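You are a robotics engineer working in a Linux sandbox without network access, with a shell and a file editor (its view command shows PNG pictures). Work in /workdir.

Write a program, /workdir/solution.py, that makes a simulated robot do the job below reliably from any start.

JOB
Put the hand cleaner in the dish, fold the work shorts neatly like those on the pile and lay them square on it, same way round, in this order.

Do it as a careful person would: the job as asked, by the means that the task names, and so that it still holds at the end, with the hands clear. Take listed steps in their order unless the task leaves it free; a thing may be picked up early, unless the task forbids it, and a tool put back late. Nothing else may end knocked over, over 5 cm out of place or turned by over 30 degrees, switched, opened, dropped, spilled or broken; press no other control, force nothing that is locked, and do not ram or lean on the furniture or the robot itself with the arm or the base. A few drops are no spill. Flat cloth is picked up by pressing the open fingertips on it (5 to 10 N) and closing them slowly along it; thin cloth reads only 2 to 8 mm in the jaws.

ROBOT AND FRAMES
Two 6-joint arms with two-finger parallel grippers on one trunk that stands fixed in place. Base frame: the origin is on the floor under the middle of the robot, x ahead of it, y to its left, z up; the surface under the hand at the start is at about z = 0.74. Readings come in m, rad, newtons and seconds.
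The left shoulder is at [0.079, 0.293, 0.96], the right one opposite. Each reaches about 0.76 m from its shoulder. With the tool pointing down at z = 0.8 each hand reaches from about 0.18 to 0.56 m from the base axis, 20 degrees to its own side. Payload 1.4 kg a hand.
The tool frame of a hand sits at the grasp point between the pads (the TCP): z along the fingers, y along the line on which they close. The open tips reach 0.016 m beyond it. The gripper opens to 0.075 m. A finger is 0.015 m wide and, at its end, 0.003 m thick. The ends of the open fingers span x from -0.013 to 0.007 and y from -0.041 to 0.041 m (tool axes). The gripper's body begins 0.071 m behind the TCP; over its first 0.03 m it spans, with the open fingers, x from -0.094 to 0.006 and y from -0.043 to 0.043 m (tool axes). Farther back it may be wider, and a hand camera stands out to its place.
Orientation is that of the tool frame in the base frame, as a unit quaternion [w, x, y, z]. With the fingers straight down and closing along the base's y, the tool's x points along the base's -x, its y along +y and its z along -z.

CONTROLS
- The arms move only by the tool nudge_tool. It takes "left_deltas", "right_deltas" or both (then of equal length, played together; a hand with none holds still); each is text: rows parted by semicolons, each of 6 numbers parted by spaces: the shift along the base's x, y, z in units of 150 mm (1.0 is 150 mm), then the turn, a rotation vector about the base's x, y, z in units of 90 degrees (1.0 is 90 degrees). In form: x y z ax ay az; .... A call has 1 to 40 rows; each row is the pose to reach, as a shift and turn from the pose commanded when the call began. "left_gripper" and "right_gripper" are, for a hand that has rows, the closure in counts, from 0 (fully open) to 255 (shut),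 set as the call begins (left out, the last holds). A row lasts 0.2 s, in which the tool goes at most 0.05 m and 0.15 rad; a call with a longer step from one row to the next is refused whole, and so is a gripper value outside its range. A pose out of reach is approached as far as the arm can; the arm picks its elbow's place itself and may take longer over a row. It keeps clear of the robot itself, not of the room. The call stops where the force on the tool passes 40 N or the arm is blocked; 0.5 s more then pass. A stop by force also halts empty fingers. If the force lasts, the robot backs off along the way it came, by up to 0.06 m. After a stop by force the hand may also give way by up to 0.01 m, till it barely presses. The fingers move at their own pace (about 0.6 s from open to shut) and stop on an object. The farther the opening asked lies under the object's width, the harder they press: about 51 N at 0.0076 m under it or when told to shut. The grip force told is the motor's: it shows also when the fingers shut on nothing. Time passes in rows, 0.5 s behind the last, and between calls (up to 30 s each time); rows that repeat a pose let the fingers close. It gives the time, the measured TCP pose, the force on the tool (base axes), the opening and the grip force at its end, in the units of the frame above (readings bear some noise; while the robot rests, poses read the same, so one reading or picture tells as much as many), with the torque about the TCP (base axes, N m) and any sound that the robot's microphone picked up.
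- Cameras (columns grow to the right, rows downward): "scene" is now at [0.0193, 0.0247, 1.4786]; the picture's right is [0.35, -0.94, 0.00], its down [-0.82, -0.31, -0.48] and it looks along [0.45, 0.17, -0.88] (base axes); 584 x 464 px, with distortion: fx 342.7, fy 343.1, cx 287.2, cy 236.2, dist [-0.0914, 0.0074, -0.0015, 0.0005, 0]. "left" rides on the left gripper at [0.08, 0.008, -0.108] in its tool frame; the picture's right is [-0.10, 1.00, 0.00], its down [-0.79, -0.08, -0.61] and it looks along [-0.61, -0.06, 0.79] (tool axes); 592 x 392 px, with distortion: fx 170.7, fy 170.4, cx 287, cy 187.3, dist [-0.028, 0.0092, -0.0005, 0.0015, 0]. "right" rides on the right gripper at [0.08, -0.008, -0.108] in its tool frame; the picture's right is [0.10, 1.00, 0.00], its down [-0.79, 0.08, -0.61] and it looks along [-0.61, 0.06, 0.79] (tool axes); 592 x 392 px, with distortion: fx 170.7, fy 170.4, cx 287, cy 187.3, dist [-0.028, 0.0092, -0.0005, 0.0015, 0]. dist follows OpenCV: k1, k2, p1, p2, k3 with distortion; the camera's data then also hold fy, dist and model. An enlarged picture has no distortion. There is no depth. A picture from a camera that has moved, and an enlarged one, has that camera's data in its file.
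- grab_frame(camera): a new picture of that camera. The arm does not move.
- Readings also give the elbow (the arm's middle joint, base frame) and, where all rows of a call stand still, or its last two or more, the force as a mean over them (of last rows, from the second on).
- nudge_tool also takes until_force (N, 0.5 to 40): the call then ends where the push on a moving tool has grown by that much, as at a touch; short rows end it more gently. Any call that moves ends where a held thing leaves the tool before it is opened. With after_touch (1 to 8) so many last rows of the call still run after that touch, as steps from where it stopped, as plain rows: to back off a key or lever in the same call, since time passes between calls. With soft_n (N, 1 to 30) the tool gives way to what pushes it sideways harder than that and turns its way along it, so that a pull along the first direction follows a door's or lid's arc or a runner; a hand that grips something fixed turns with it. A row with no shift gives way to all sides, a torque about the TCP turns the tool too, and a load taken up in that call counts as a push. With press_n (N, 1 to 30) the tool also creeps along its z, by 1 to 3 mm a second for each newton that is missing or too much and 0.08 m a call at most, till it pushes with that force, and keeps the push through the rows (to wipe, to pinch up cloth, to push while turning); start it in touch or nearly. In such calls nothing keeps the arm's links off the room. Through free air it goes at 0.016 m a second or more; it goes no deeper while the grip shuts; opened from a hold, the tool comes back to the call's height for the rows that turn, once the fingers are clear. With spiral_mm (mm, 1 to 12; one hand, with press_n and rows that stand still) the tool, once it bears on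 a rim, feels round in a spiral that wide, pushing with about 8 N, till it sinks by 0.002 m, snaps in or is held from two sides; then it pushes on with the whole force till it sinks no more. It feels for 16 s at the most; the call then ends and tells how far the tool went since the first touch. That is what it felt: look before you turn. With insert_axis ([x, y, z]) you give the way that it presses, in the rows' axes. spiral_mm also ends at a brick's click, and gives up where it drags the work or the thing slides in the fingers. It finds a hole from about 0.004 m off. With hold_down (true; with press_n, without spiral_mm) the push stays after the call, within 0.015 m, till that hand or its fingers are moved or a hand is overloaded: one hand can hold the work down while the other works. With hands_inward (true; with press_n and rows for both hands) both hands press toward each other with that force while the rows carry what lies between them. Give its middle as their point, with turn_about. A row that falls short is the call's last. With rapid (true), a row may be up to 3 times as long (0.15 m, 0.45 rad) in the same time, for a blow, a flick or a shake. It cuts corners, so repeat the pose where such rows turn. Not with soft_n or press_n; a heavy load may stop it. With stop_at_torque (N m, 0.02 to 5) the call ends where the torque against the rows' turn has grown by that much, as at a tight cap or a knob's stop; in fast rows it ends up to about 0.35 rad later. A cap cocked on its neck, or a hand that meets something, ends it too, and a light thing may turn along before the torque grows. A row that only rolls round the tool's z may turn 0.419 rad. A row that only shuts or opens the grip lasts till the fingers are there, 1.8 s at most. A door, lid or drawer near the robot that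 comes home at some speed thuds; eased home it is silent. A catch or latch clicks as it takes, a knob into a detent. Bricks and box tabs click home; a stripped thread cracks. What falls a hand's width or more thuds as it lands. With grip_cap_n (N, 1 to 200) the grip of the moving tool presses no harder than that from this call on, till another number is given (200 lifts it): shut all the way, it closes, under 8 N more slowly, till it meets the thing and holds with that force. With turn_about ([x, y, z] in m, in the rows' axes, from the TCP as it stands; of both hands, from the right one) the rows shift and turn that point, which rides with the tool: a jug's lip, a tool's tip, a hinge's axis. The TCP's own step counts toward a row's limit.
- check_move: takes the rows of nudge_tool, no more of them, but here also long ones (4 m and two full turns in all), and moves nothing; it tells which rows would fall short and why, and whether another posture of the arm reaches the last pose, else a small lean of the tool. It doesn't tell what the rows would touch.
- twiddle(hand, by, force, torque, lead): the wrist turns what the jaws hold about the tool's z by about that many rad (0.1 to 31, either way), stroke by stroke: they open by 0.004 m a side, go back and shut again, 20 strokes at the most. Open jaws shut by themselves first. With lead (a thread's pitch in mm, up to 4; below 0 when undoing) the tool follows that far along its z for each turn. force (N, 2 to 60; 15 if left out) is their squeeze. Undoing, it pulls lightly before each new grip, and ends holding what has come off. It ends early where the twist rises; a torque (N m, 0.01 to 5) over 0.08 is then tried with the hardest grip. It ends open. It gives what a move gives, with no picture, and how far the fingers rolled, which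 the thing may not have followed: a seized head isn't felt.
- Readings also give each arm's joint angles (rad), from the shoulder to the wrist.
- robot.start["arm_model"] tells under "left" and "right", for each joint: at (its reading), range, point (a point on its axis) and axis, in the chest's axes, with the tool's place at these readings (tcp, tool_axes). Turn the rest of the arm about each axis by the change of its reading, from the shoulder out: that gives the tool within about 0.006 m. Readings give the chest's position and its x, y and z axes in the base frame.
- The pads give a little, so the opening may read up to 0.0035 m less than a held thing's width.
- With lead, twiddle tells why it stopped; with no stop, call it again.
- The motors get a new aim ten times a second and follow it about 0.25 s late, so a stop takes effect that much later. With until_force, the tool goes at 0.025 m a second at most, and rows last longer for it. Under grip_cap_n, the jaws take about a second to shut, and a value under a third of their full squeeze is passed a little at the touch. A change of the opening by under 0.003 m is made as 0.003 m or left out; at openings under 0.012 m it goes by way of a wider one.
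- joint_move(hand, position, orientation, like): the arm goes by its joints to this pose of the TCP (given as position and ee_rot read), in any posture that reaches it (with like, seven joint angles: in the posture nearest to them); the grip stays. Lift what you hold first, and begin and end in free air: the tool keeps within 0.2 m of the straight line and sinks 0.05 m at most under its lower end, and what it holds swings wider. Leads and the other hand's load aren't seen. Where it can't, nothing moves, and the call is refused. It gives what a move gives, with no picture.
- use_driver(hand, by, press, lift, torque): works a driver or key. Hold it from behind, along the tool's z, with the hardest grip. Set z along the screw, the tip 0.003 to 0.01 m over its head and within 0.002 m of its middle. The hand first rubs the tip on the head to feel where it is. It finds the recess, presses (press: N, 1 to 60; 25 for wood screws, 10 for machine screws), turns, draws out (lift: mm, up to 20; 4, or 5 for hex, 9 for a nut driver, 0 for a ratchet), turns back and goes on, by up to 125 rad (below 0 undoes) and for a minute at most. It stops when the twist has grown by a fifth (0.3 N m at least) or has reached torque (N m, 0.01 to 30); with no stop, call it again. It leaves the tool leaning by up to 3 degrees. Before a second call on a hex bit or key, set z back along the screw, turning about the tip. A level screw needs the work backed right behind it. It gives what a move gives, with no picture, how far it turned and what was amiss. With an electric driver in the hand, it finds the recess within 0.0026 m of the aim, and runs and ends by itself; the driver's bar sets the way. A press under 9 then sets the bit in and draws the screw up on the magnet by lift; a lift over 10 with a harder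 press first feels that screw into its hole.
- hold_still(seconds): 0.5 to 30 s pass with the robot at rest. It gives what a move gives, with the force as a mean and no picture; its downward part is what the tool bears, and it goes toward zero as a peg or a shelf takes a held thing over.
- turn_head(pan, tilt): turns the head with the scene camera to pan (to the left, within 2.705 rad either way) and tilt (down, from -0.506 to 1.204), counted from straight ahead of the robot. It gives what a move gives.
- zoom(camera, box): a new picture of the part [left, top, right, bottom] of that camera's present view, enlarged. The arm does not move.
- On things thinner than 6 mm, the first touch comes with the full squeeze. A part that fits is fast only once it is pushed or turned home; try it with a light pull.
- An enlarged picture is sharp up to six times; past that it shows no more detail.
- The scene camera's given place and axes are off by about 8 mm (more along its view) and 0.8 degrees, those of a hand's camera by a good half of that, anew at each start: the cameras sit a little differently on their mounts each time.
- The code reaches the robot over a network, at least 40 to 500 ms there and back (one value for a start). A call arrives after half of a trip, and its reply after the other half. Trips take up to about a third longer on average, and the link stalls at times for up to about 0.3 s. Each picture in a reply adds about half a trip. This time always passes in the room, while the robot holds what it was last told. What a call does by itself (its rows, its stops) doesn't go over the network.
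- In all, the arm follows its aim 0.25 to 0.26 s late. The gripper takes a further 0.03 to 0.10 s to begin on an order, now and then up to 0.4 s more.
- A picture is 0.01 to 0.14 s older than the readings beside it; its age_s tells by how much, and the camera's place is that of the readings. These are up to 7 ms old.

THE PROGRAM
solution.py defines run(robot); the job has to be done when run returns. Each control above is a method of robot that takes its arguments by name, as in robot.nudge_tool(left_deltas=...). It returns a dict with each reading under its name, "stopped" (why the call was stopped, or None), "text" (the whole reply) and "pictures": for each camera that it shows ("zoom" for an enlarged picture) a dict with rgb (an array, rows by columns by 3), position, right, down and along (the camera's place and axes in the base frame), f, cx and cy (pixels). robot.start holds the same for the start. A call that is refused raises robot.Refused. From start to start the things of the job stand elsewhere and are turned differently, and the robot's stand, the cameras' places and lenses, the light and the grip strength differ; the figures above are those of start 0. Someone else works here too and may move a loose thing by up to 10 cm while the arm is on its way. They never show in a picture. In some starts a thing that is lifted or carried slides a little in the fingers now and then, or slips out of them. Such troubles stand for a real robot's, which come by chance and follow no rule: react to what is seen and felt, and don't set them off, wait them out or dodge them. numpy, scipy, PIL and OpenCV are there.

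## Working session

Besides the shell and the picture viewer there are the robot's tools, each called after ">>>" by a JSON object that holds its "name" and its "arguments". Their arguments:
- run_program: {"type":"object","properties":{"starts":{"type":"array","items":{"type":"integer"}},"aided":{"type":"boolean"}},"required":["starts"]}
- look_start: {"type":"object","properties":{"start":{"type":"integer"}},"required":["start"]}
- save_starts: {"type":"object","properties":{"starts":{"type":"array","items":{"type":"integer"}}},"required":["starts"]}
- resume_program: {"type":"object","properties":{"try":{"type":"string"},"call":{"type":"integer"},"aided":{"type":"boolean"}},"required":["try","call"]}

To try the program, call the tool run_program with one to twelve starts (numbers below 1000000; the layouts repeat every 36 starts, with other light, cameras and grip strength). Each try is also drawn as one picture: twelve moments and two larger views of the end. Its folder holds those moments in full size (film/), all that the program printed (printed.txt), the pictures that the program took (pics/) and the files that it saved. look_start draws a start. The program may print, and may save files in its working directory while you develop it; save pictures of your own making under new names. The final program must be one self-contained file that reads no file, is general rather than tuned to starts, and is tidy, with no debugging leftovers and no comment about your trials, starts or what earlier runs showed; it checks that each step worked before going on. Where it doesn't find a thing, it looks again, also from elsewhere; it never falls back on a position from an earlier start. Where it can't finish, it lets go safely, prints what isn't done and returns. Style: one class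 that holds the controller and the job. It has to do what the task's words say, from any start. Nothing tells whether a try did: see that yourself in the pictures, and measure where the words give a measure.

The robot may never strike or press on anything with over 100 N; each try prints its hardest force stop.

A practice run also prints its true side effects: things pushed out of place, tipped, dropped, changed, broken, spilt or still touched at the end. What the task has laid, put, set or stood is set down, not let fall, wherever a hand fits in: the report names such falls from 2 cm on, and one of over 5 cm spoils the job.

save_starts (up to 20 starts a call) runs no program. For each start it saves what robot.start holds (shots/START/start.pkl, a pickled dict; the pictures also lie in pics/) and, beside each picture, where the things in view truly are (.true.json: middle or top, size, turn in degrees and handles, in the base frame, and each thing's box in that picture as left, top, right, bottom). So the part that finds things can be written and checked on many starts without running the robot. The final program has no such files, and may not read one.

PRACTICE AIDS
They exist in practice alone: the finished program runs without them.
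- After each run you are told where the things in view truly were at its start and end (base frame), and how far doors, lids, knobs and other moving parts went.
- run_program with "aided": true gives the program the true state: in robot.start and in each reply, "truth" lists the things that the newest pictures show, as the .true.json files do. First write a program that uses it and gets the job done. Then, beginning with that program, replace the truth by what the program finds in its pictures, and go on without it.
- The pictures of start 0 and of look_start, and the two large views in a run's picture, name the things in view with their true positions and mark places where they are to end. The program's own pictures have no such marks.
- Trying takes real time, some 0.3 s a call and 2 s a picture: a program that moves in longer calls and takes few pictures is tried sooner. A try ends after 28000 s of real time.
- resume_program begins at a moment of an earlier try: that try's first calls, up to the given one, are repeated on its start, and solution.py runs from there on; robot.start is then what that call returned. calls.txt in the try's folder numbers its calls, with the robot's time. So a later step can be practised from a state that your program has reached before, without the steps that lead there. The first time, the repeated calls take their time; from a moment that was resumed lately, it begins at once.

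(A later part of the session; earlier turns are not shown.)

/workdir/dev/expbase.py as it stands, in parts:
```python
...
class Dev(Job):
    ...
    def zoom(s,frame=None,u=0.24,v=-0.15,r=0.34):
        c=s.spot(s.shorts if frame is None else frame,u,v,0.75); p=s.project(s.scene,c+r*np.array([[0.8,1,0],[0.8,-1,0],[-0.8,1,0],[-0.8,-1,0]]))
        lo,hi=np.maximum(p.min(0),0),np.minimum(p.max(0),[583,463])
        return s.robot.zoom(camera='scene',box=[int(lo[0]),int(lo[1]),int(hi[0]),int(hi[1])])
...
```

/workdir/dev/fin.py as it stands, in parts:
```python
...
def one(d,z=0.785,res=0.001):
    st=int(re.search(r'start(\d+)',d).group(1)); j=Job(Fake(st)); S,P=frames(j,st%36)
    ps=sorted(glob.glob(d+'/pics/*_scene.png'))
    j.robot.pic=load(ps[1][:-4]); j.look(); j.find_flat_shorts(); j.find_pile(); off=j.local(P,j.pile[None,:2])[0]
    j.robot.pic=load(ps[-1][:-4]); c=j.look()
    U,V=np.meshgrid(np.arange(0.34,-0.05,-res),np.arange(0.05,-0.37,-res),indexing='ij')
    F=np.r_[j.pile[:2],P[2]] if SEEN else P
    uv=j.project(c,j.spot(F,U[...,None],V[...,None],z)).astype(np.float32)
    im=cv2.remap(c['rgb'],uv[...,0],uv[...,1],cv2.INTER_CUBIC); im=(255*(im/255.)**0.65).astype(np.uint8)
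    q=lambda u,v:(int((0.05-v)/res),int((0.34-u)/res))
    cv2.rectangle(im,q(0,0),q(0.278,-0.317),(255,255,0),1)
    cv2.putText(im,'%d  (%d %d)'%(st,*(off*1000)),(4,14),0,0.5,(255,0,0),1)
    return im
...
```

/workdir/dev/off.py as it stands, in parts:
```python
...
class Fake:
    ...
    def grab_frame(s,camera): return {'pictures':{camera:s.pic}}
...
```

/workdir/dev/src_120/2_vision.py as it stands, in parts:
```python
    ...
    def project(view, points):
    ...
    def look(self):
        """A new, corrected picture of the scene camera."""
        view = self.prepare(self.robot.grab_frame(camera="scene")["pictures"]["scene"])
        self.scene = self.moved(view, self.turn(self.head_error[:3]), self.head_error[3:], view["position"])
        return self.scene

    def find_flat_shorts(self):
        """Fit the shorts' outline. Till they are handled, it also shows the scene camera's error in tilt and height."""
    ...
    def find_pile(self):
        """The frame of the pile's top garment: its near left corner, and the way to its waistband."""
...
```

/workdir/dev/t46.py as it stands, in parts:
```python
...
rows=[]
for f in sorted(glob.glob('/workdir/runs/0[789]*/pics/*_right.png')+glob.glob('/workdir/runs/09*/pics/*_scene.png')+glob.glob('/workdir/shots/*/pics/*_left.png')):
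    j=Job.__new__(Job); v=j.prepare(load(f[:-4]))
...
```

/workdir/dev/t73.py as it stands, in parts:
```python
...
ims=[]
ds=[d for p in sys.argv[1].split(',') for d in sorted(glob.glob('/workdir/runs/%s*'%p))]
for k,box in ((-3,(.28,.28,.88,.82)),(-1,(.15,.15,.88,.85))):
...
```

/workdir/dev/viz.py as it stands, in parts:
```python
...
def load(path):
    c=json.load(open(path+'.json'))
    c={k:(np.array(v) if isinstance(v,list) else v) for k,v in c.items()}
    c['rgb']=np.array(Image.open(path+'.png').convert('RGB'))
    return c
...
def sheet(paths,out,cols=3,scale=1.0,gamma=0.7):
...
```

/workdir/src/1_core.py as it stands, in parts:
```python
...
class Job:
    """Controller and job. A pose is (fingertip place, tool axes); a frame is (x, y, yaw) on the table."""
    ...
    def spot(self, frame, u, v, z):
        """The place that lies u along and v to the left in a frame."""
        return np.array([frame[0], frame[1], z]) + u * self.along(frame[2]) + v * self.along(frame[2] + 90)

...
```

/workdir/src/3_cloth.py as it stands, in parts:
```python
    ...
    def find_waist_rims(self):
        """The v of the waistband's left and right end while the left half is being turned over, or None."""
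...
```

View /workdir/pics/a.png

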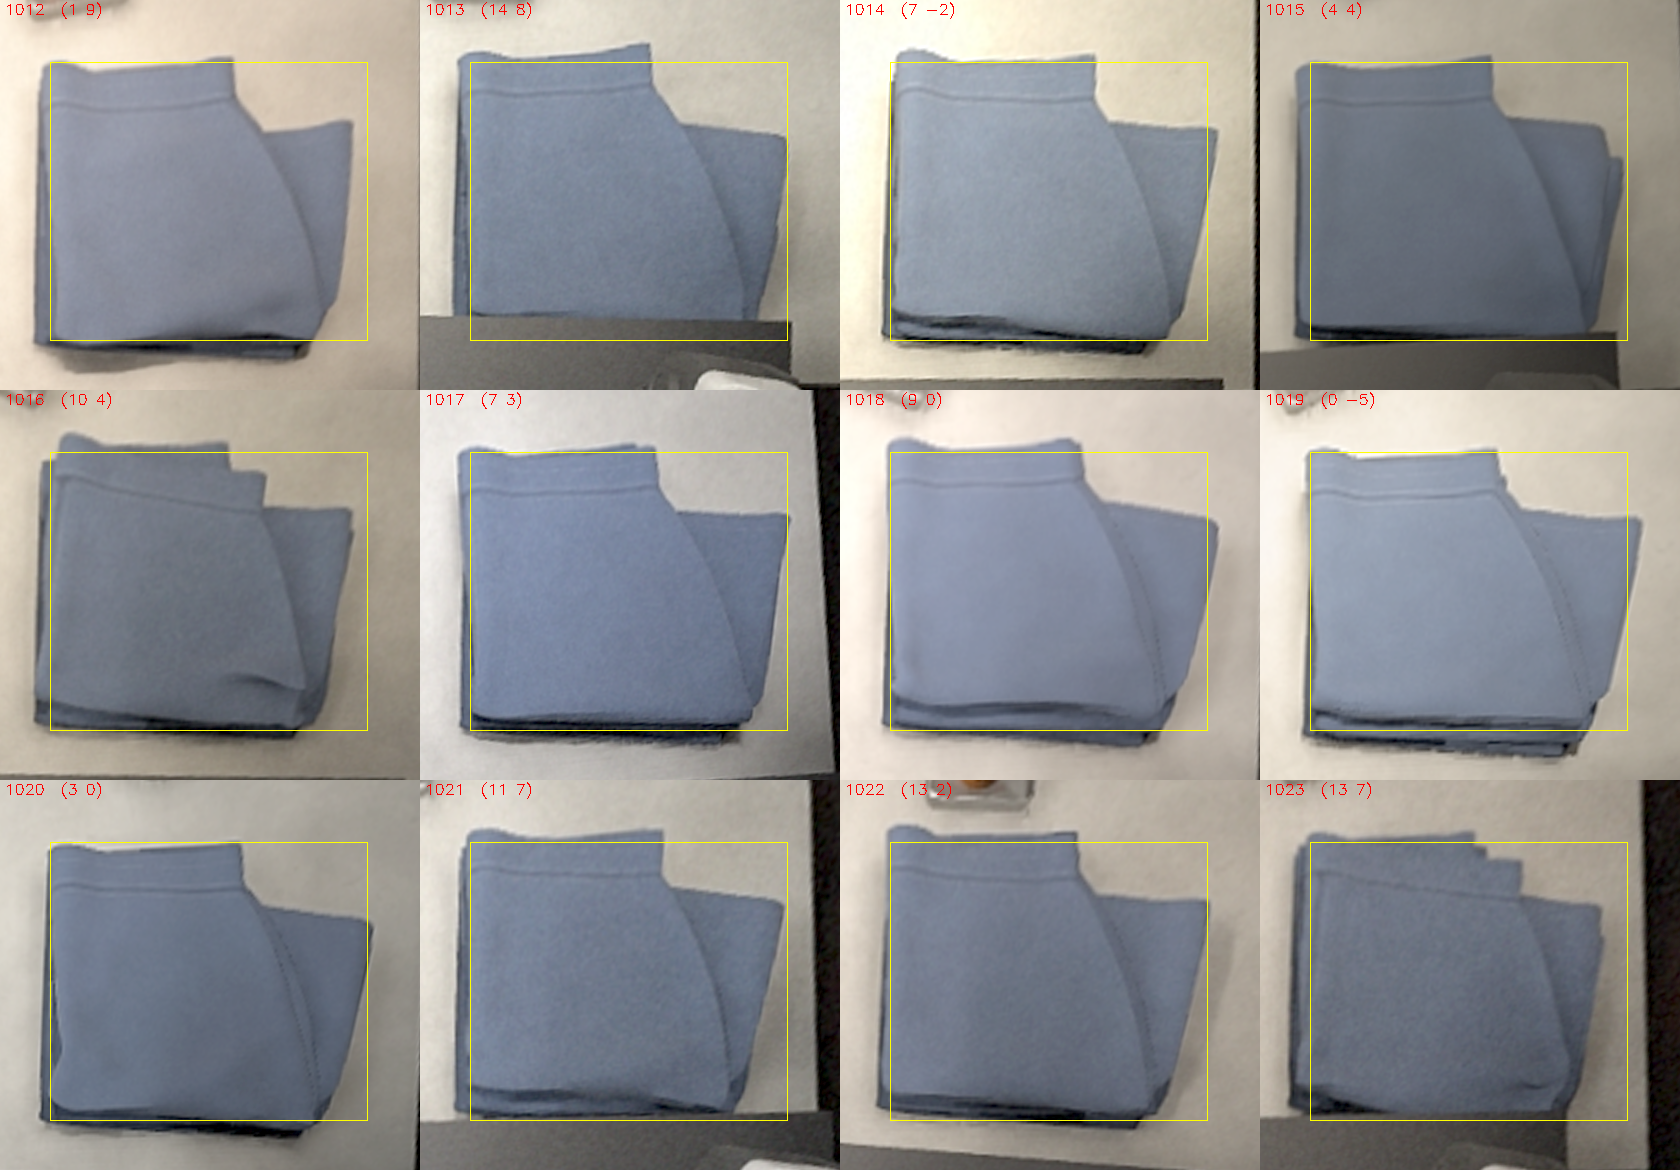

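```bash
cd /workdir; for s in 1016 1023 1022; do echo == $s; ls runs/129_start$s/pics | tr '\n' ' '; echo; cut -c1-150 runs/129_start$s/calls.txt | sed -n 40,90p | awk '{print $1,$2,$3,$4,$5,$6,$7,$8}' | tr '\n' '|'; echo; done; cat dev/off.py; cat dev/last.py | head -40
```

```text
== 1016
000_left.json 000_left.png 000_right.json 000_right.png 000_scene.json 000_scene.png 003_scene.json 003_scene.png 007_right.json 007_right.png 010_right.json 010_right.png 012_right.json 012_right.png 015_right.json 015_right.png 020_right.json 020_right.png 029_scene.json 029_scene.png 031_left.json 031_left.png 036_left.json 036_left.png 037_right.json 037_right.png 042_scene.json 042_scene.png 043_left.json 043_left.png 054_scene.json 054_scene.png 059_scene.json 059_scene.png 067_scene.json 067_scene.png 069_scene.json 069_scene.png 102_scene.json 102_scene.png 107_scene.json 107_scene.png 112_scene.json 112_scene.png 117_scene.json 117_scene.png 121_scene.json 121_scene.png 135_scene.json 135_scene.png 
40 59.0 s nudge_tool    |41 60.8 s nudge_tool    |42 61.8 s nudge_tool    |43 66.7 s nudge_tool    |44 68.3 s nudge_tool    |45 68.4 s grab_frame    |46 69.6 s nudge_tool    |47 70.4 s nudge_tool    |48 71.2 s nudge_tool    |49 72.0 s nudge_tool    |50 72.2 s grab_frame    |51 73.5 s nudge_tool    |52 74.5 s nudge_tool    |53 75.3 s nudge_tool    |54 76.5 s nudge_tool    |55 79.4 s nudge_tool    |56 83.5 s nudge_tool    |57 83.6 s grab_frame    |58 88.5 s nudge_tool    |59 88.7 s grab_frame    |60 90.0 s nudge_tool    |61 90.8 s nudge_tool    |62 91.7 s nudge_tool    |63 93.5 s nudge_tool    |64 94.7 s nudge_tool    |65 100.8 s nudge_tool    |66 102.3 s nudge_tool    |67 103.3 s nudge_tool    |68 104.3 s nudge_tool    |69 105.3 s nudge_tool    |70 107.4 s nudge_tool    |71 109.7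 s nudge_tool    |72 111.8 s nudge_tool    |73 113.9 s nudge_tool    |74 115.4 s nudge_tool    |75 116.2 s nudge_tool    |76 118.0 s nudge_tool    |77 119.4 s nudge_tool    |78 121.0 s nudge_tool    |79 122.8 s nudge_tool    |80 124.2 s nudge_tool    |81 124.4 s check_move    |82 126.0 s nudge_tool    |83 126.2 s check_move    |84 127.3 s nudge_tool    |85 127.4 s check_move    |86 127.5 s grab_frame    |87 127.7 s check_move    |88 127.8 s check_move    |89 128.9 s nudge_tool    |90 129.0 s check_move    |
== 1023
000_left.json 000_left.png 000_right.json 000_right.png 000_scene.json 000_scene.png 003_scene.json 003_scene.png 007_right.json 007_right.png 010_right.json 010_right.png 013_right.json 013_right.png 015_right.json 015_right.png 019_right.json 019_right.png 024_right.json 024_right.png 035_scene.json 035_scene.png 038_left.json 038_left.png 042_left.json 042_left.png 043_right.json 043_right.png 048_scene.json 048_scene.png 049_left.json 049_left.png 059_scene.json 059_scene.png 062_scene.json 062_scene.png 069_scene.json 069_scene.png 072_scene.json 072_scene.png 101_scene.json 101_scene.png 107_scene.json 107_scene.png 111_scene.json 111_scene.png 115_scene.json 115_scene.png 128_scene.json 128_scene.png 
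40 68.6 s grab_frame    |41 70.3 s nudge_tool    |42 72.2 s nudge_tool    |43 73.6 s nudge_tool    |44 75.7 s nudge_tool    |45 76.9 s nudge_tool    |46 82.0 s nudge_tool    |47 83.8 s nudge_tool    |48 84.1 s grab_frame    |49 85.6 s nudge_tool    |50 86.6 s nudge_tool    |51 86.9 s grab_frame    |52 88.6 s nudge_tool    |53 89.7 s nudge_tool    |54 91.2 s nudge_tool    |55 94.3 s nudge_tool    |56 98.9 s nudge_tool    |57 99.2 s grab_frame    |58 104.6 s nudge_tool    |59 105.0 s grab_frame    |60 106.6 s nudge_tool    |61 108.6 s nudge_tool    |62 110.1 s nudge_tool    |63 116.3 s nudge_tool    |64 118.1 s nudge_tool    |65 119.5 s nudge_tool    |66 120.8 s nudge_tool    |67 122.8 s nudge_tool    |68 125.0 s nudge_tool    |69 127.3 s nudge_tool    |70 129.6 s nudge_tool    |71 131.3 s nudge_tool    |72 132.4 s nudge_tool    |73 133.9 s nudge_tool    |74 135.3 s nudge_tool    |75 137.0 s nudge_tool    |76 139.0 s nudge_tool    |77 140.6 s nudge_tool    |78 141.0 s check_move    |79 142.9 s nudge_tool    |80 143.2 s check_move    |81 144.4 s nudge_tool    |82 144.7 s check_move    |83 145.0 s grab_frame    |84 145.5 s check_move    |85 146.8 s nudge_tool    |86 147.1 s check_move    |87 148.2 s nudge_tool    |88 148.4 s check_move    |89 148.7 s grab_frame    |90 149.3 s check_move    |
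== 1022
000_left.json 000_left.png 000_right.json 000_right.png 000_scene.json 000_scene.png 003_scene.json 003_scene.png 007_right.json 007_right.png 010_right.json 010_right.png 012_right.json 012_right.png 015_right.json 015_right.png 020_right.json 020_right.png 032_scene.json 032_scene.png 034_left.json 034_left.png 039_left.json 039_left.png 040_right.json 040_right.png 045_scene.json 045_scene.png 046_left.json 046_left.png 057_scene.json 057_scene.png 060_scene.json 060_scene.png 067_scene.json 067_scene.png 070_scene.json 070_scene.png 099_scene.json 099_scene.png 106_scene.json 106_scene.png 111_scene.json 111_scene.png 127_scene.json 127_scene.png 
40 54.2 s nudge_tool    |41 55.0 s nudge_tool    |42 56.5 s nudge_tool    |43 57.7 s nudge_tool    |44 59.4 s nudge_tool    |45 60.4 s nudge_tool    |46 65.2 s nudge_tool    |47 66.6 s nudge_tool    |48 66.6 s grab_frame    |49 67.7 s nudge_tool    |50 68.4 s nudge_tool    |51 68.5 s grab_frame    |52 69.7 s nudge_tool    |53 70.5 s nudge_tool    |54 71.6 s nudge_tool    |55 74.4 s nudge_tool    |56 78.4 s nudge_tool    |57 78.5 s grab_frame    |58 83.5 s nudge_tool    |59 83.5 s grab_frame    |60 84.8 s nudge_tool    |61 85.5 s nudge_tool    |62 87.3 s nudge_tool    |63 88.5 s nudge_tool    |64 95.2 s nudge_tool    |65 96.7 s nudge_tool    |66 97.6 s nudge_tool    |67 98.6 s nudge_tool    |68 100.6 s nudge_tool    |69 102.8 s nudge_tool    |70 104.5 s nudge_tool    |71 106.3 s nudge_tool    |72 107.9 s nudge_tool    |73 108.7 s nudge_tool    |74 109.8 s nudge_tool    |75 111.2 s nudge_tool    |76 112.6 s nudge_tool    |77 114.0 s nudge_tool    |78 115.3 s nudge_tool    |79 115.5 s check_move    |80 117.1 s nudge_tool    |81 117.2 s check_move    |82 118.1 s nudge_tool    |83 118.2 s check_move    |84 118.3 s grab_frame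    |85 118.4 s check_move    |86 118.5 s check_move    |87 119.4 s nudge_tool    |88 119.5 s check_move    |89 120.2 s nudge_tool    |90 120.3 s check_move    |
import sys,glob,json,pickle,time; sys.path.insert(0,'/workdir/dev')
from viz import load,sheet,Image
exec(''.join(open(p).read() for p in sorted(glob.glob('/workdir/src/[1-9]_*.py'))))
class Fake:
    def __init__(s,st): s.start=pickle.load(open('/workdir/shots/%d/start.pkl'%(st%36),'rb')); s.pic=None
    def grab_frame(s,camera): return {'pictures':{camera:s.pic}}
def truth(st): return json.load(open('/workdir/shots/%d/pics/000_scene.true.json'%(st%36)))['things']
def setpose(j,hand,pic,opening):
    st=j.robot.start; c0=st['pictures'][hand]; s=j.state; j.state=st; t0,a0=j.read_pose(hand)
    M=lambda c:np.array([c['right'],c['down'],c['along']]).T
    ax=M(pic)@np.linalg.inv(M(c0))@a0; ax=Rotation.from_matrix(ax).as_matrix()
    tip=np.array(pic['position'])-ax@a0.T@(np.array(c0['position'])-t0)
    x,y,z,w=Rotation.from_matrix(ax).as_quat()
    j.state=dict(s,**{hand+'_position':tip-TIP*ax[:,2],hand+'_ee_rot':[w,x,y,z],hand+'_opening':opening}); j.robot.pic=pic
import sys,glob,os; sys.path.insert(0,'/workdir/dev')
from viz import *
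n=int(sys.argv[1]); pat=sys.argv[2] if len(sys.argv)>2 else 'zoom'
ds=sorted(glob.glob('/workdir/runs/*'),key=os.path.getmtime)[-n:]
print([d.split('/')[-1] for d in ds])
sheet([sorted(glob.glob(d+'/pics/*%s.png'%pat))[-1] for d in ds],'/workdir/pics/a.png',int(sys.argv[3]) if len(sys.argv)>3 else 2,float(sys.argv[4]) if len(sys.argv)>4 else 0.8)
```

```bash
cd /workdir/dev; cat > w1.py <<'EOF'
# top views (shorts frame) of the scene pictures during the lengthwise fold, with the rims that the program finds
import sys,glob,os,re; sys.path.insert(0,'/workdir/dev')
from off import *
def rows(d,show):
    st=int(re.search(r'start(\d+)',d).group(1)); j=Job(Fake(st))
    ps=sorted(glob.glob(d+'/pics/*_scene.png')); ls=sorted(glob.glob(d+'/pics/*_left.png'))
    n=lambda p:int(os.path.basename(p)[:3])
    first=n(ls[1]); k=max(i for i,p in enumerate(ps) if n(p)<first)
    j.robot.pic=load(ps[k][:-4]); j.look(); j.find_flat_shorts(); j.find_pile()
    ims=[]; out=[]
    for p in [p for p in ps if n(p)>n(ls[-1])][:4]:
        j.robot.pic=load(p[:-4]); r=j.find_waist_rims(); c=j.scene
        out.append((n(p),None if r is None else tuple(np.round(np.array(r)*1000).astype(int).tolist())))
        U,V=np.meshgrid(np.arange(0.54,-0.05,-0.0014),np.arange(0.15,-0.4,-0.0014),indexing='ij')
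        uv=j.project(c,j.spot(j.shorts,U[...,None],V[...,None],0.752)).astype(np.float32)
        im=cv2.remap(c['rgb'],uv[...,0],uv[...,1],cv2.INTER_CUBIC); im=(255*(im/255.)**0.65).astype(np.uint8)
        cv2.putText(im,'%d %s'%(st,out[-1]),(4,14),0,0.5,(255,0,0),1); ims.append(im)
    print(st,out); return ims
ds=[d for p in sys.argv[1].split(',') for d in sorted(glob.glob('/workdir/runs/%s*'%p))]
ims=[im for d in ds for im in rows(d,True)]
sheet(ims[:16],'/workdir/pics/a.png',4,1.0)
EOF
python w1.py 129; python w1.py 129_start1016,129_start1023,129_start1022 >/dev/null
```

```text
1012 [(90, None), (92, None), (99, (10, -184)), (101, (11, -183))]
1013 [(58, (8, -189)), (60, (4, -190)), (68, (4, -190)), (70, (-19, -190))]
1014 [(59, (21, -189)), (62, (-1, -190)), (69, (-1, -190)), (72, (-10, -190))]
1015 [(57, (14, -189)), (59, (0, -190)), (66, (-1, -190)), (69, None)]
1016 [(54, (17, -190)), (59, (-3, -190)), (67, (-2, -191)), (69, (-3, -191))]
1017 [(64, (15, -194)), (69, (-9, -205)), (76, (-8, -205)), (79, (-9, -204))]
1018 [(64, None), (68, (2, -191)), (75, (2, -191)), (78, (4, -191))]
1019 [(59, (20, -188)), (62, (2, -192)), (70, (3, -192)), (73, (-15, -192))]
1020 [(61, None), (63, None), (70, (4, -189)), (73, (4, -190))]
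1021 [(58, None), (63, None), (71, (-2, -192)), (73, (-2, -192))]
1022 [(57, (22, -188)), (60, (4, -192)), (67, (4, -192)), (70, (-7, -192))]
1023 [(59, (17, -190)), (62, (1, -190)), (69, (0, -190)), (72, None)]
```

View /workdir/pics/a.png

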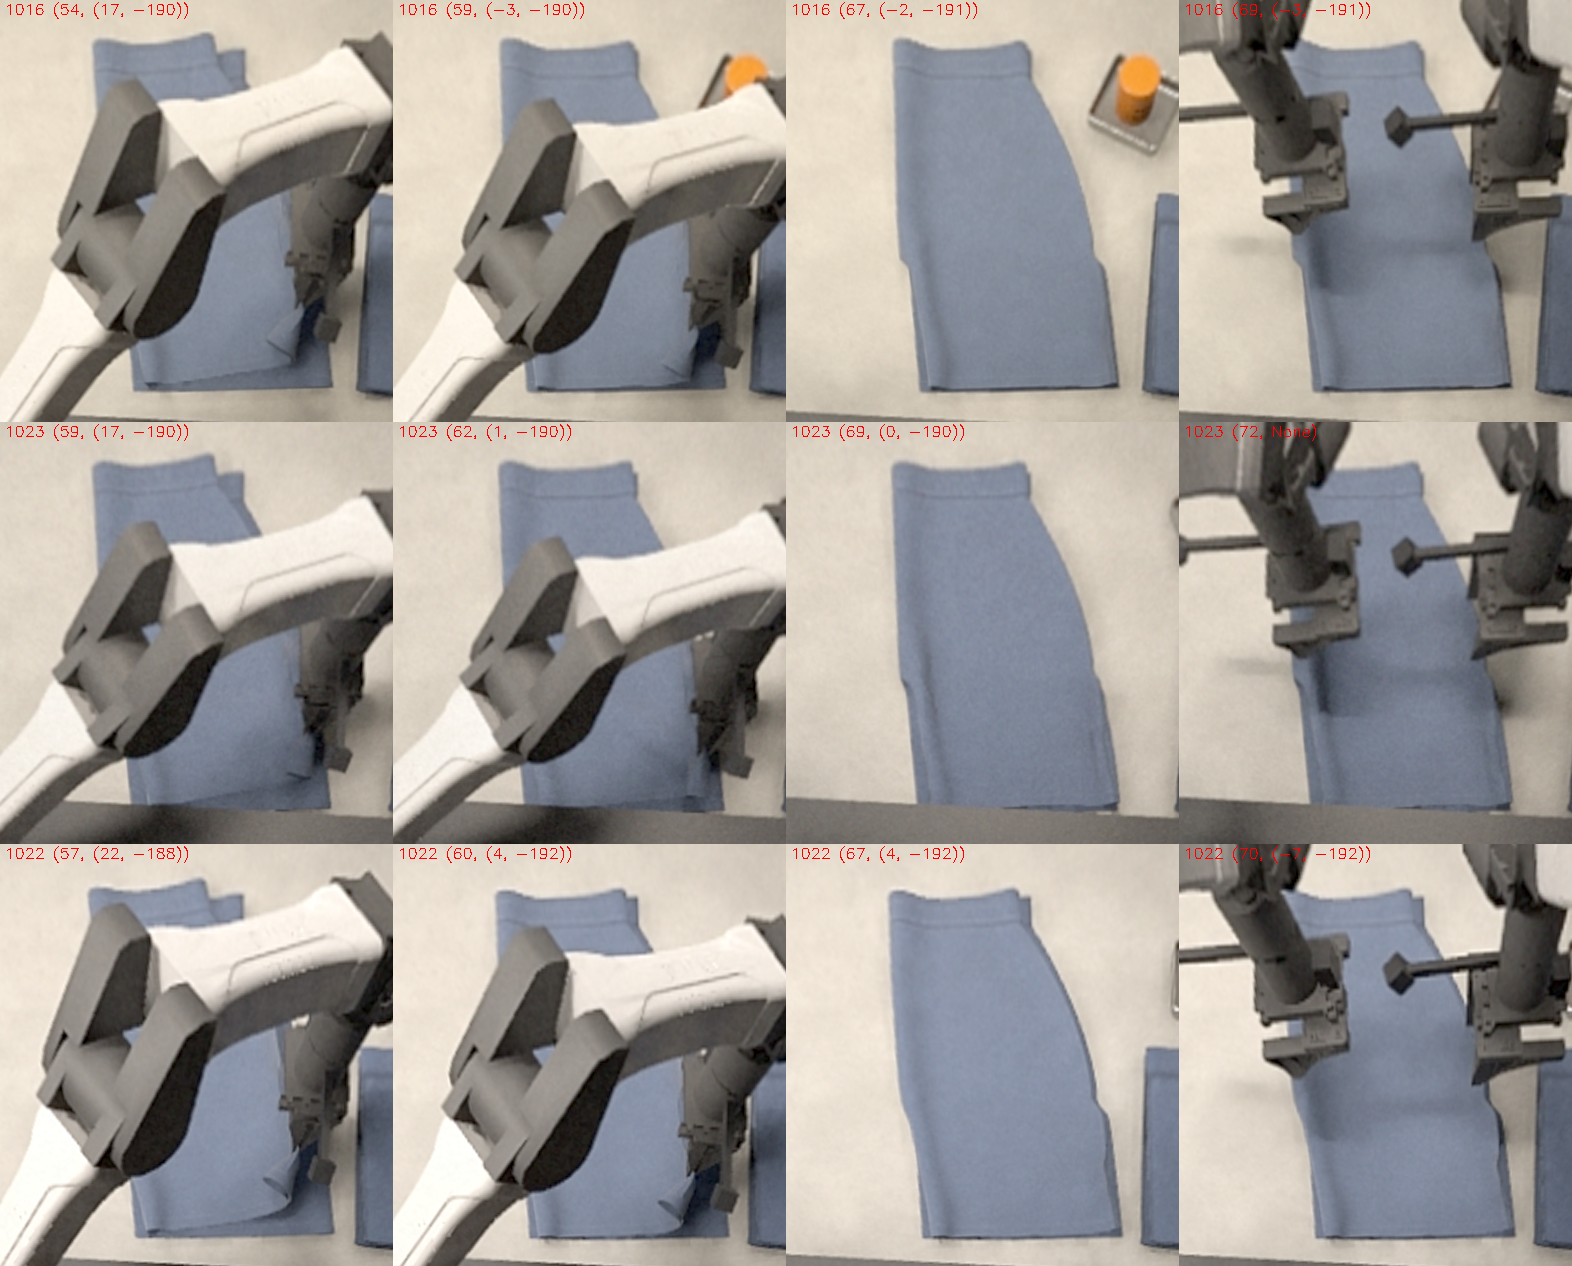

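```bash
cd /workdir/dev; python - <<'EOF'
from viz import *
import glob
ims=[]
for s,ns in ((1016,(102,107,112,121)),(1023,(101,107,111,115)),(1022,(99,106,111,127))):
    for n in ns:
        im=np.array(Image.open('/workdir/runs/129_start%d/pics/%03d_scene.png'%(s,n)).convert('RGB'))[60:420,220:584]
        ims.append((255*(im/255.)**0.65).astype(np.uint8))
sheet(ims,'/workdir/pics/a.png',4,1.2)
EOF
ls /workdir/runs/129_start1016/film
```

```text
00_0s.png
01_17s.png
02_32s.png
03_50s.png
04_67s.png
05_79s.png
06_89s.png
07_107s.png
08_127s.png
09_131s.png
10_142s.png
11_151s.png
```

View /workdir/pics/a.png

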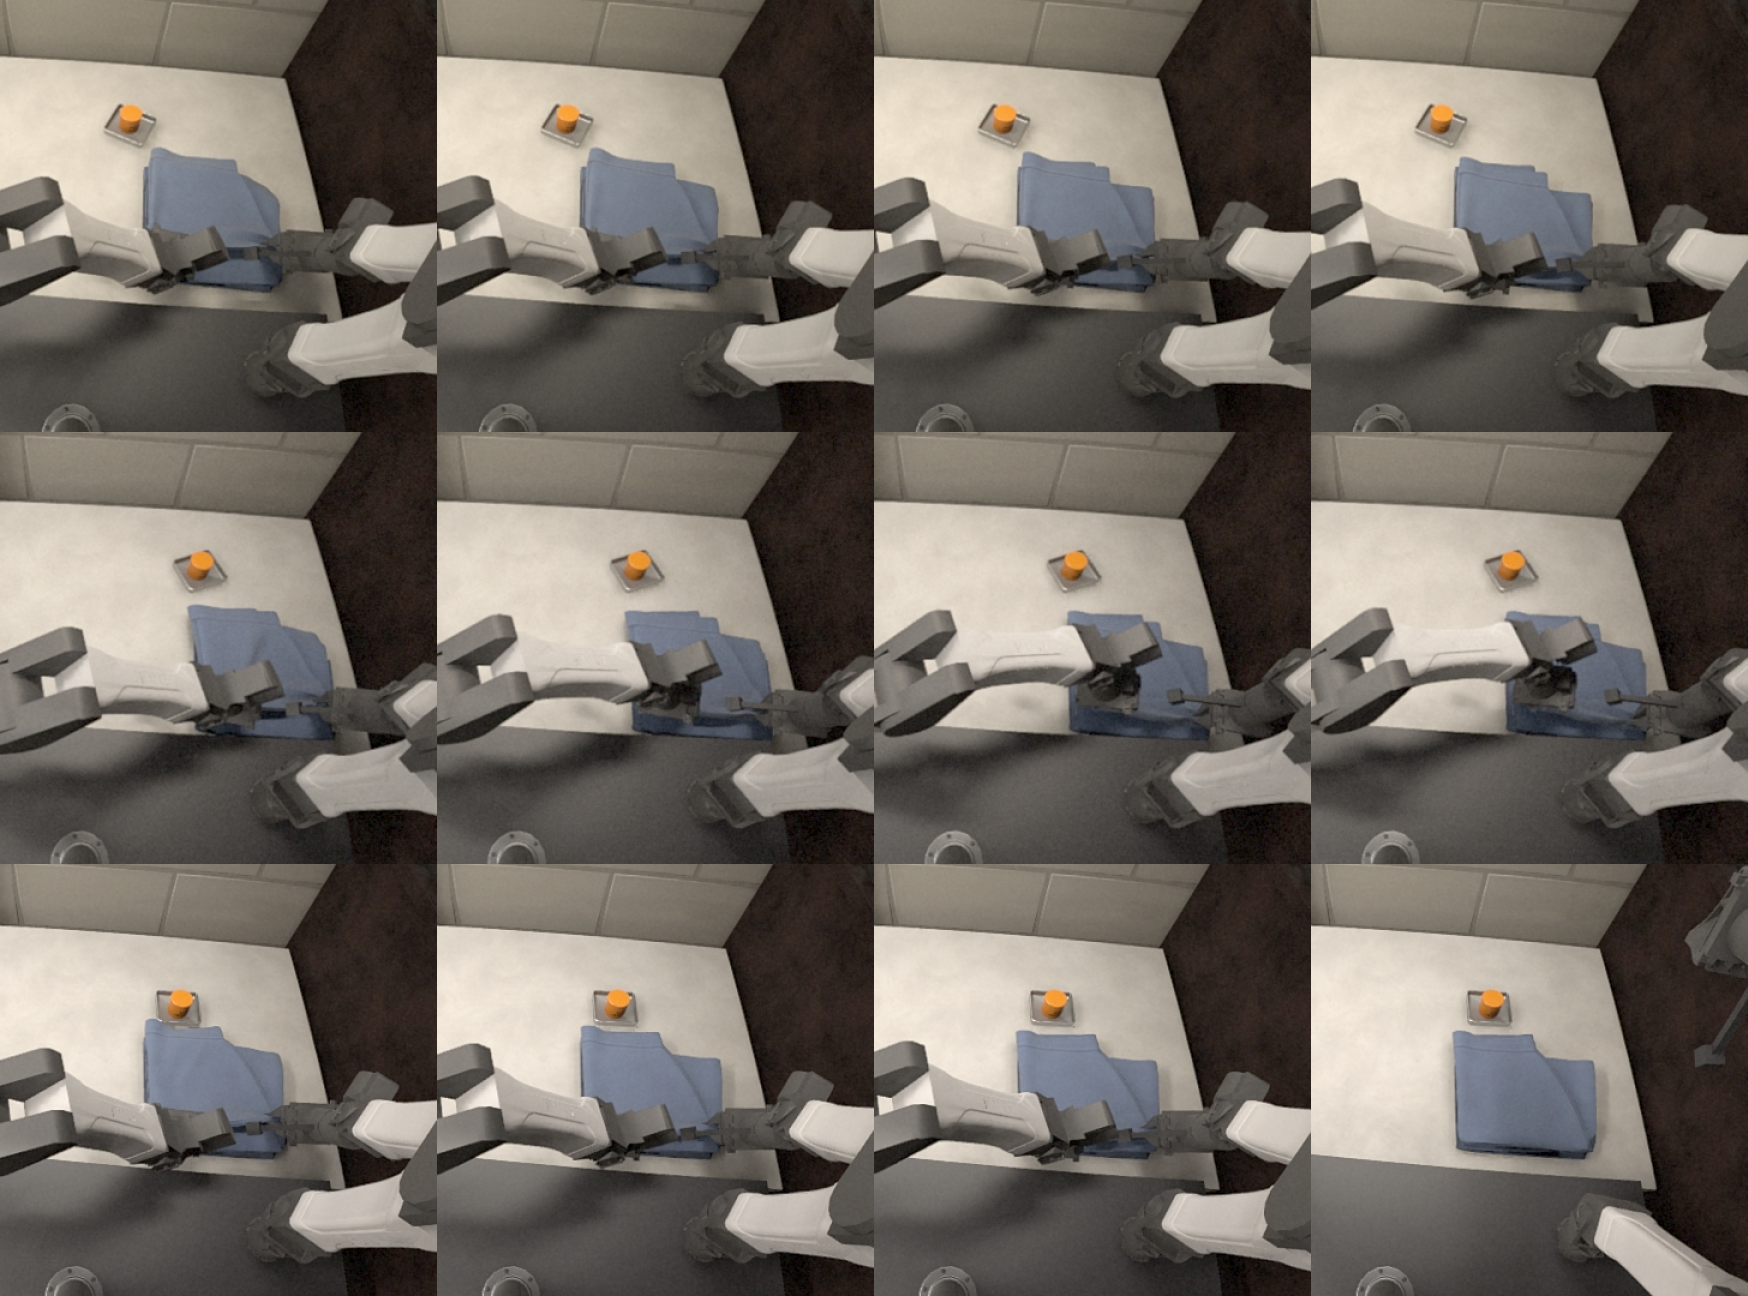

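```bash
cd /workdir; ls runs/129_start1016; head -c 600 runs/129_start1016/calls.txt; echo; cat runs/129_start1016/pics/102_scene.json | head -c 900; echo; cat dev/build.sh; cat dev/f1.py; cat dev/e35.py; cat dev/expbase.py | head -120
```

```text
calls.txt
film
film.png
pics
printed.txt
solution.py
1 3.5 s nudge_tool
2 4.8 s turn_head
3 4.9 s grab_frame
4 7.7 s nudge_tool
5 7.8 s check_move
6 9.5 s nudge_tool
7 9.6 s grab_frame
8 10.9 s nudge_tool
9 11.0 s grab_frame
10 12.5 s nudge_tool
11 12.6 s grab_frame
12 14.2 s nudge_tool
13 15.2 s nudge_tool
14 15.3 s grab_frame
15 17.0 s nudge_tool
16 18.7 s nudge_tool
17 20.4 s nudge_tool
18 20.5 s grab_frame
19 22.2 s nudge_tool
20 23.8 s nudge_tool
21 25.2 s nudge_tool
22 26.9 s nudge_tool
23 30.9 s nudge_tool
24 32.0 s turn_head
25 32.2 s grab_frame
26 37.0 s nudge_tool
27 37.1 s grab_frame
28 38.5 s nudge_tool
29 44.2 s nudge_tool
30 44.3 s
{"position": [0.0216, 0.0054, 1.4767], "right": [0.0802, -0.9968, 0.0], "down": [-0.8887, -0.0715, -0.4529], "along": [0.4514, 0.0363, -0.8916], "f": 304.1, "cx": 287.2, "cy": 236.2, "fy": 304.4, "dist": [-0.0914, 0.0074, -0.0015, 0.0005, 0], "model": "radial", "age_s": 0.101}
#!/bin/bash
cd /workdir; cat src/[1-8]_*.py dev/expbase.py dev/$1.py > solution.py; python -m py_compile solution.py && echo built
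def run(robot):
    Dev(Count(robot)).run()

VARIANTS=[dict(seq=1),dict(yaw=-10),dict()]
TAG='e35a'
class E(Dev):
    def save(s,n): pass
    def fold_grips(s):
        g=Job.fold_grips(s); f=s.shorts
        for h,k in zip(HANDS,(1,-1)):
            t=s.spot(f,FOLD_AT+k*s.V.get('skew',0.0055),s.local(f,g[h][0])[1],g[h][0][2]); g[h]=(t,g[h][1])
        g['left']=(g['left'][0],s.turn([0,0,np.radians(s.V.get('yaw',0))])@g['left'][1])
        return g
    def stay(s,hands,rows,opening=None,**k):
        if s.V.get('seq') and k.get('grip_cap_n')==7 and len(hands)==2:
            s.state=s.robot.nudge_tool(**s.deltas({h:[s.read_pose(h)]*rows for h in hands}),left_gripper=255,**k)
        Dev.stay(s,hands,rows,opening,**k)
    def span(s,*a):
        s.nspan+=1
        if s.nspan==3:
            P,t=s.corners(s.robot.zoom(camera='scene',box=[100,100,583,440]))
            if P is not None:
                T=np.array([s.pose(h)[0] for h in HANDS]); e=T[0]-T[1]; d=np.linalg.norm(e); e/=d; Q=P-T[1]; al=Q@e; dr=np.linalg.norm(Q-al[:,None]*e,axis=1)
                print(' HANG dif %d m %d apart %d'%((al[2]-al[1])*1000,(0.485-dr[2]+dr[1])*500,d*1000),end=';')
        return Job.span(s,*a)
    def pinch(s,goals,*a,**k):
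        Dev.pinch(s,goals,*a,**k); print(' roll %.2f'%s.state['right_joint angles'][6],end=';')
def run(robot):
    s=resumed(robot,E); s.V=VARIANTS[s.variant(TAG+str(s.layout))%len(VARIANTS)]; print(s.V,end='')
    s.arms['right']['range'][5]=[-2.04,2.04]
    s.stack_shorts()


import pickle as _pk, json as _js, os as _os
def _I(a): return ' '.join('%d'%v for v in np.round(np.ravel(a)*1000))
class Dev(Job):
    def __init__(s, robot, load=None):
        if load:
            s.__dict__.update(_pk.load(open(load,'rb'))); s.robot=robot; s.state=robot.start
        else:
            Job.__init__(s, robot); s.truths()
    def truths(s):
        T=s.robot.start.get('truth',[]); c=[t for t in T if 'own_corners' in t]
        def far(i):
            U=_js.load(open('/workdir/shots/%d/pics/000_scene.true.json'%i))['things']; D={t['name']:t for t in U if 'centre' in t and not t['name'].startswith('folded')}
            p=_pk.load(open('/workdir/shots/%d/start.pkl'%i,'rb'))
            return sum(np.abs(np.array(t['centre'])-D[t['name']]['centre']).sum() for t in T if t['name'] in D and 'centre' in t)+0.1*np.abs(np.array(p['left_position'])-s.robot.start['left_position']).sum()+0.1*np.abs(np.array(p['right_position'])-s.robot.start['right_position']).sum()
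        s.layout=min(range(36),key=far); U=_js.load(open('/workdir/shots/%d/pics/000_scene.true.json'%s.layout))['things']
        C=np.array([t for t in U if 'own_corners' in t][0]['own_corners'])[:,:2]; h=(C[0]+C[1])/2; w=(C[2]+C[3])/2; s.tf=np.r_[h,np.degrees(np.arctan2(*(w-h)[::-1]))]
        pl=max([t for t in U if t['name'].startswith('folded')],key=lambda t:t['centre'][2]); f=np.r_[pl['centre'][:2],pl['yaw']+90]; s.pf=np.r_[s.spot(f,-0.139,0.158,0)[:2],f[2]]
    def save(s,name):
        open(name+'.stamp','w').write(_js.dumps(list(s.state['left_joint angles'])+list(s.state['right_joint angles'])+list(s.state['left_ft_force'])+[s.state['time_s']/100]))
        _pk.dump({k:v for k,v in s.__dict__.items() if k not in ('robot','state')},open(name+'.pkl','wb'))
        print(' [%s %d]'%(name,s.robot.n),end='')
    def send(s,*a,**k):
        Job.send(s,*a,**k)
        for l in s.state['text'].split('\n'):
            if not l.startswith(('time_s','left_','right_','chest','head pan','left joints','right joints','hardest press','stops so far')): print(' !%d'%s.robot.n,l[:1]+('B' if 'body' in l else 'R') if 'out of reach' in l else l[:120],end=';')
    def note(s,tag,hands=HANDS):
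        print(' %s '%tag+' | '.join('%s z%d op%.1f'%(_I(s.local(s.pile if tag[0]=='u' else s.shorts,s.pose(h)[0])),s.pose(h)[0][2]*1000,s.opening(h)*1000) for h in hands),end=';')
    def locate(s,hand):
        ok=Job.locate(s,hand)
        if not ok: print(' loc',hand,'FAILED',end=';')
        return ok
    def cloth_has_moved(s):
        before = ndimage.binary_dilation(s.blue(s.scene), iterations=4); r=Job.cloth_has_moved(s)
        n=(s.blue(s.scene)&~before).sum(); n>200 and print(' new%d'%n,end=';'); return r
    def stay(s,hands,rows,opening=None,**k):
        w=lambda:' | '.join('%d,%.1f'%(s.local(s.shorts,s.pose(h)[0])[0]*1000,np.degrees(np.arcsin(s.pose(h)[1][2,1]))) for h in hands)
        two='press_n' in k and k['press_n']>10 and len(hands)==2
        Job.stay(s,hands,rows,opening,**k)

    def pinch(s,goals,*a,**k):
        Job.pinch(s,goals,*a,**k); print(' pinch',' '.join('%.1f'%(s.opening(h)*1000) for h in goals),end=';')
    def find_waist_rims(s):
        r=Job.find_waist_rims(s); print(' rim',r and _I(r[0]-r[1]),end=''); return r
    def find_overhang(s):
        r=Job.find_overhang(s); print(' over',r if r is None else _I(r[0])+' a'+_I(r[1]),'at',_I(s.local(s.pile,np.array([s.pose(h)[0] for h in HANDS]))),end=';'); return r
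    def put_jar_in_dish(s):
        r=Job.put_jar_in_dish(s); print('layout',s.layout,'jar',r,end=';'); s.save('jar'); return r
    def halve_shorts(s):
        r=Job.halve_shorts(s); s.halved(); print(' crease',_I(s.crease),end=';'); s.save('half'); return r
    def take_fold(s):
        r=Job.take_fold(s); s.nspan=0
        if r:
            P,t=s.corners(s.zoom())
            if P is not None: print(' drawn',_I((s.local(s.lower,P)-s.before)[[1,2,4],0]),end=';')
        s.save('held'); return r
    def span(s,*a):
        s.nspan=getattr(s,'nspan',99)+1
        if s.nspan==-5:
            P,t=s.corners(s.robot.zoom(camera='scene',box=[200,100,583,400]))
            if P is not None:
                T=np.array([s.pose(h)[0] for h in HANDS]); e=T[0]-T[1]; d=np.linalg.norm(e); e/=d; Q=P-T[1]; al=Q@e
                print('\n HANG drop',_I(np.linalg.norm(Q-al[:,None]*e,axis=1)),'along',_I(al),'apart %d'%(d*1000),end=';')
        return Job.span(s,*a)
    def smooth_fold(s,*a):
        Job.smooth_fold(s,*a)
    def square_up(s,*a):
        s.save('draped'); Job.square_up(s,*a); s.save('square')
    def stack_shorts(s):
        r=Job.stack_shorts(s); s.result(); return r
    def side(s):
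        g=(s.spot(s.pile,0.075,0.07,0.80),s.attitude(s.pile[2]-90,38)); s.move({'left':[(np.array([0.38,0.3,1.0]),s.attitude(0,25)),(g[0]+[0.03,0.05,0.1],g[1]),g]},opening=WIDE)
        v=s.peer('left'); p=s.project(v,s.spot(s.pile,0.03,-0.1,0.79)); s.robot.zoom(camera='left',box=[int(p[0]-75),int(p[1]-45),int(p[0]+75),int(p[1]+45)]); s.rise(['left'],0.1)
    def corners(s,r):
        c=[t for t in r.get('truth',[]) if 'own_corners' in t]
        return (np.array(c[0]['own_corners']+[c[0]['neck']]),c[0]) if c else (None,None)
    def halved(s):
        """truth of the top half in the lower half's frame, and that frame against the one seen"""
        P,t=s.corners(s.zoom())
        if P is None: return
        way=P[2,:2]-P[1,:2]; yaw=np.degrees(np.arctan2(way[1],way[0])-np.arctan2(0.120,0.485)); f=np.r_[s.spot(np.r_[P[1,:2],yaw],0,0.317,0)[:2],yaw]
        s.lower=f; L=s.before=s.local(f,P); print('\n HALF hem',_I(L[0]-L[1]),'waist',_I(L[3]-L[2]),'top',t['top_z'],end=';')
    def zoom(s,frame=None,u=0.24,v=-0.15,r=0.34):
        c=s.spot(s.shorts if frame is None else frame,u,v,0.75); p=s.project(s.scene,c+r*np.array([[0.8,1,0],[0.8,-1,0],[-0.8,1,0],[-0.8,-1,0]]))
        lo,hi=np.maximum(p.min(0),0),np.minimum(p.max(0),[583,463])
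        return s.robot.zoom(camera='scene',box=[int(lo[0]),int(lo[1]),int(hi[0]),int(hi[1])])
    def result(s):
        P,t=s.corners(s.zoom(s.pile,0.15,-0.16,0.28))
        if P is not None:
            L=s.local(s.pf,P); print(' RESULT hems',_I(L[0]),'/',_I(L[1]),'waists',_I(L[3]),'/',_I(L[2]),'neck',_I(L[4]),'top',t['top_z'],'m',_I((0.485-L[2,0]+L[1,0])/2),'dif',_I(L[2,1]-L[1,1]))
    def snap(s,u): pass
    def variant(s,tag):
        for k in range(999):
            try: _os.makedirs('/workdir/dev/count/%s/%d'%(tag,k)); return k
            except FileExistsError: pass
class Count:
    def __init__(s,r,n=0): s.r=r; s.start=r.start; s.Refused=r.Refused; s.n=n
    def __getattr__(s,k):
        f=getattr(s.r,k)
        def g(**kw):
            s.n+=1; return f(**kw)
        return g
np.set_printoptions(precision=3,suppress=True)

def resumed(robot,cls):
    import glob
    r=robot.start; me=np.array(list(r['left_joint angles'])+list(r['right_joint angles'])+list(r['left_ft_force'])+[r['time_s']/100]); w=np.r_[np.ones(14),0.002,0.002,0.002,1]
    p=min(glob.glob('/workdir/runs/*/*.stamp'),key=lambda p:np.abs(w*(np.array(_js.load(open(p)))-me)).sum())
    print('from',p[14:-6],end=';'); return cls(Count(robot),load=p[:-6]+'.pkl')
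```

```bash
cd /workdir; cp solution.py dev/final_129.py; cp -r src dev/src_129; cat > solution.py <<'EOF'
import numpy as np
def run(robot):
    s=robot.start
    print(s['time_s'],[(h,s[h+'_opening'],s[h+'_grip_force'],s[h+'_position'],s[h+'_ft_force']) for h in ('left','right')])
    r=robot.zoom(camera='scene',box=[200,120,500,360])
    for t in r.get('truth',[]):
        if 'own_corners' in t: print(t['own_corners'],t['neck'])
    robot.grab_frame(camera='left'); robot.grab_frame(camera='right')
EOF
```

```text
(no output)
```

>>> {"name": "resume_program", "arguments": {"try": "129_start1016", "call": 68, "aided": true}}

```text
start 1016: the program ran to its end; ended at 105 s after 3 calls; force stops 0; side effects: work shorts is still touched; picture: runs/130_start1016/film.png
truly, at the start (base frame, m): hand cleaner middle [0.371, -0.239, 0.798], turned -90.0 degrees; dish top [0.637, -0.09, 0.744], turned -113.0 degrees; blue work shorts middle [0.468, 0.24, 0.743], its own corners (two of the hem, then the upper outer ends) [[0.214, 0.544, 0.746], [0.247, -0.089, 0.746], [0.72, 0.054, 0.747], [0.699, 0.447, 0.751]], the middle of its top edge [0.71, 0.252, 0.742], 100% lying open; folded blue shorts middle [0.375, -0.283, 0.764], turned -89.0 degrees; folded blue shorts middle [0.355, -0.286, 0.748], turned -92.0 degrees; dish middle [0.637, -0.09, 0.75], turned -113.0 degrees
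truly, at the end (base frame, m): hand cleaner middle [0.64, -0.087, 0.77], turned -63.0 degrees; dish top [0.637, -0.09, 0.744], turned -113.0 degrees; blue work shorts middle [0.471, 0.105, 0.747], its own corners (two of the hem, then the upper outer ends) [[0.291, -0.084, 0.766], [0.288, -0.092, 0.742], [0.697, 0.07, 0.744], [0.686, 0.072, 0.762]], the middle of its top edge [0.672, 0.258, 0.761], 45% lying open; dish middle [0.637, -0.09, 0.75], turned -113.0 degrees; folded blue shorts middle [0.355, -0.286, 0.748], turned -92.0 degrees; folded blue shorts middle [0.375, -0.283, 0.764], turned -89.0 degrees
104.3 [('left', 0.0067, 47.1, [0.4406, 0.1942, 0.7655], [6.4, -2.6, 2.4]), ('right', 0.0073, 43.3, [0.459, 0.0091, 0.766], [4.2, 1.9, 6.7])]
[[0.291, -0.084, 0.766], [0.288, -0.092, 0.742], [0.697, 0.07, 0.744], [0.686, 0.072, 0.762]] [0.672, 0.258, 0.761]
```

>>> {"name": "resume_program", "arguments": {"try": "129_start1016", "call": 73, "aided": true}}

```text
start 1016: the program ran to its end; ended at 114 s after 3 calls; force stops 0; side effects: work shorts is still touched; picture: runs/131_start1016/film.png
truly, at the start (base frame, m): hand cleaner middle [0.371, -0.239, 0.798], turned -90.0 degrees; dish top [0.637, -0.09, 0.744], turned -113.0 degrees; blue work shorts middle [0.468, 0.24, 0.743], its own corners (two of the hem, then the upper outer ends) [[0.214, 0.544, 0.746], [0.247, -0.089, 0.746], [0.72, 0.054, 0.747], [0.699, 0.447, 0.751]], the middle of its top edge [0.71, 0.252, 0.742], 100% lying open; folded blue shorts middle [0.375, -0.283, 0.764], turned -89.0 degrees; folded blue shorts middle [0.355, -0.286, 0.748], turned -92.0 degrees; dish middle [0.637, -0.09, 0.75], turned -113.0 degrees
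truly, at the end (base frame, m): hand cleaner middle [0.64, -0.087, 0.77], turned -63.0 degrees; dish top [0.637, -0.09, 0.744], turned -113.0 degrees; blue work shorts middle [0.441, -0.268, 0.936], its own corners (two of the hem, then the upper outer ends) [[0.416, -0.439, 0.863], [0.453, -0.434, 0.853], [0.451, -0.324, 0.788], [0.473, -0.353, 0.836]], the middle of its top edge [0.509, -0.174, 0.807], 9% lying open; folded blue shorts middle [0.375, -0.283, 0.764], turned -89.0 degrees; folded blue shorts middle [0.355, -0.286, 0.748], turned -92.0 degrees; dish middle [0.637, -0.09, 0.75], turned -113.0 degrees
113.9 [('left', 0.0063, 44.1, [0.4067, -0.1637, 1.0547], [-2.7, 10.1, -4.3]), ('right', 0.0067, 41.4, [0.411, -0.3719, 1.0585], [-1.9, 4.0, -2.9])]
[[0.417, -0.439, 0.863], [0.453, -0.433, 0.853], [0.453, -0.324, 0.788], [0.474, -0.353, 0.836]] [0.509, -0.174, 0.807]
```

>>> {"name": "resume_program", "arguments": {"try": "129_start1016", "call": 86, "aided": true}}

```text
start 1016: the program ran to its end; ended at 128 s after 3 calls; force stops 0; side effects: work shorts is still touched; picture: runs/132_start1016/film.png
truly, at the start (base frame, m): hand cleaner middle [0.371, -0.239, 0.798], turned -90.0 degrees; dish top [0.637, -0.09, 0.744], turned -113.0 degrees; blue work shorts middle [0.468, 0.24, 0.743], its own corners (two of the hem, then the upper outer ends) [[0.214, 0.544, 0.746], [0.247, -0.089, 0.746], [0.72, 0.054, 0.747], [0.699, 0.447, 0.751]], the middle of its top edge [0.71, 0.252, 0.742], 100% lying open; folded blue shorts middle [0.375, -0.283, 0.764], turned -89.0 degrees; folded blue shorts middle [0.355, -0.286, 0.748], turned -92.0 degrees; dish middle [0.637, -0.09, 0.75], turned -113.0 degrees
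truly, at the end (base frame, m): hand cleaner middle [0.64, -0.087, 0.77], turned -63.0 degrees; dish top [0.637, -0.09, 0.744], turned -113.0 degrees; blue work shorts middle [0.412, -0.261, 0.781], its own corners (two of the hem, then the upper outer ends) [[0.449, -0.429, 0.742], [0.474, -0.43, 0.744], [0.548, -0.319, 0.744], [0.532, -0.34, 0.778]], the middle of its top edge [0.559, -0.147, 0.767], 28% lying open; folded blue shorts middle [0.373, -0.282, 0.764], turned -89.0 degrees; folded blue shorts middle [0.354, -0.286, 0.748], turned -92.0 degrees; dish middle [0.637, -0.09, 0.75], turned -113.0 degrees
127.5 [('left', 0.0063, 43.6, [0.2998, -0.1693, 0.8177], [3.4, -1.7, 0.8]), ('right', 0.0063, 49.6, [0.299, -0.3722, 0.8139], [2.3, 2.1, -0.5])]
[[0.449, -0.429, 0.742], [0.474, -0.43, 0.744], [0.548, -0.319, 0.744], [0.532, -0.34, 0.779]] [0.559, -0.147, 0.767]
```

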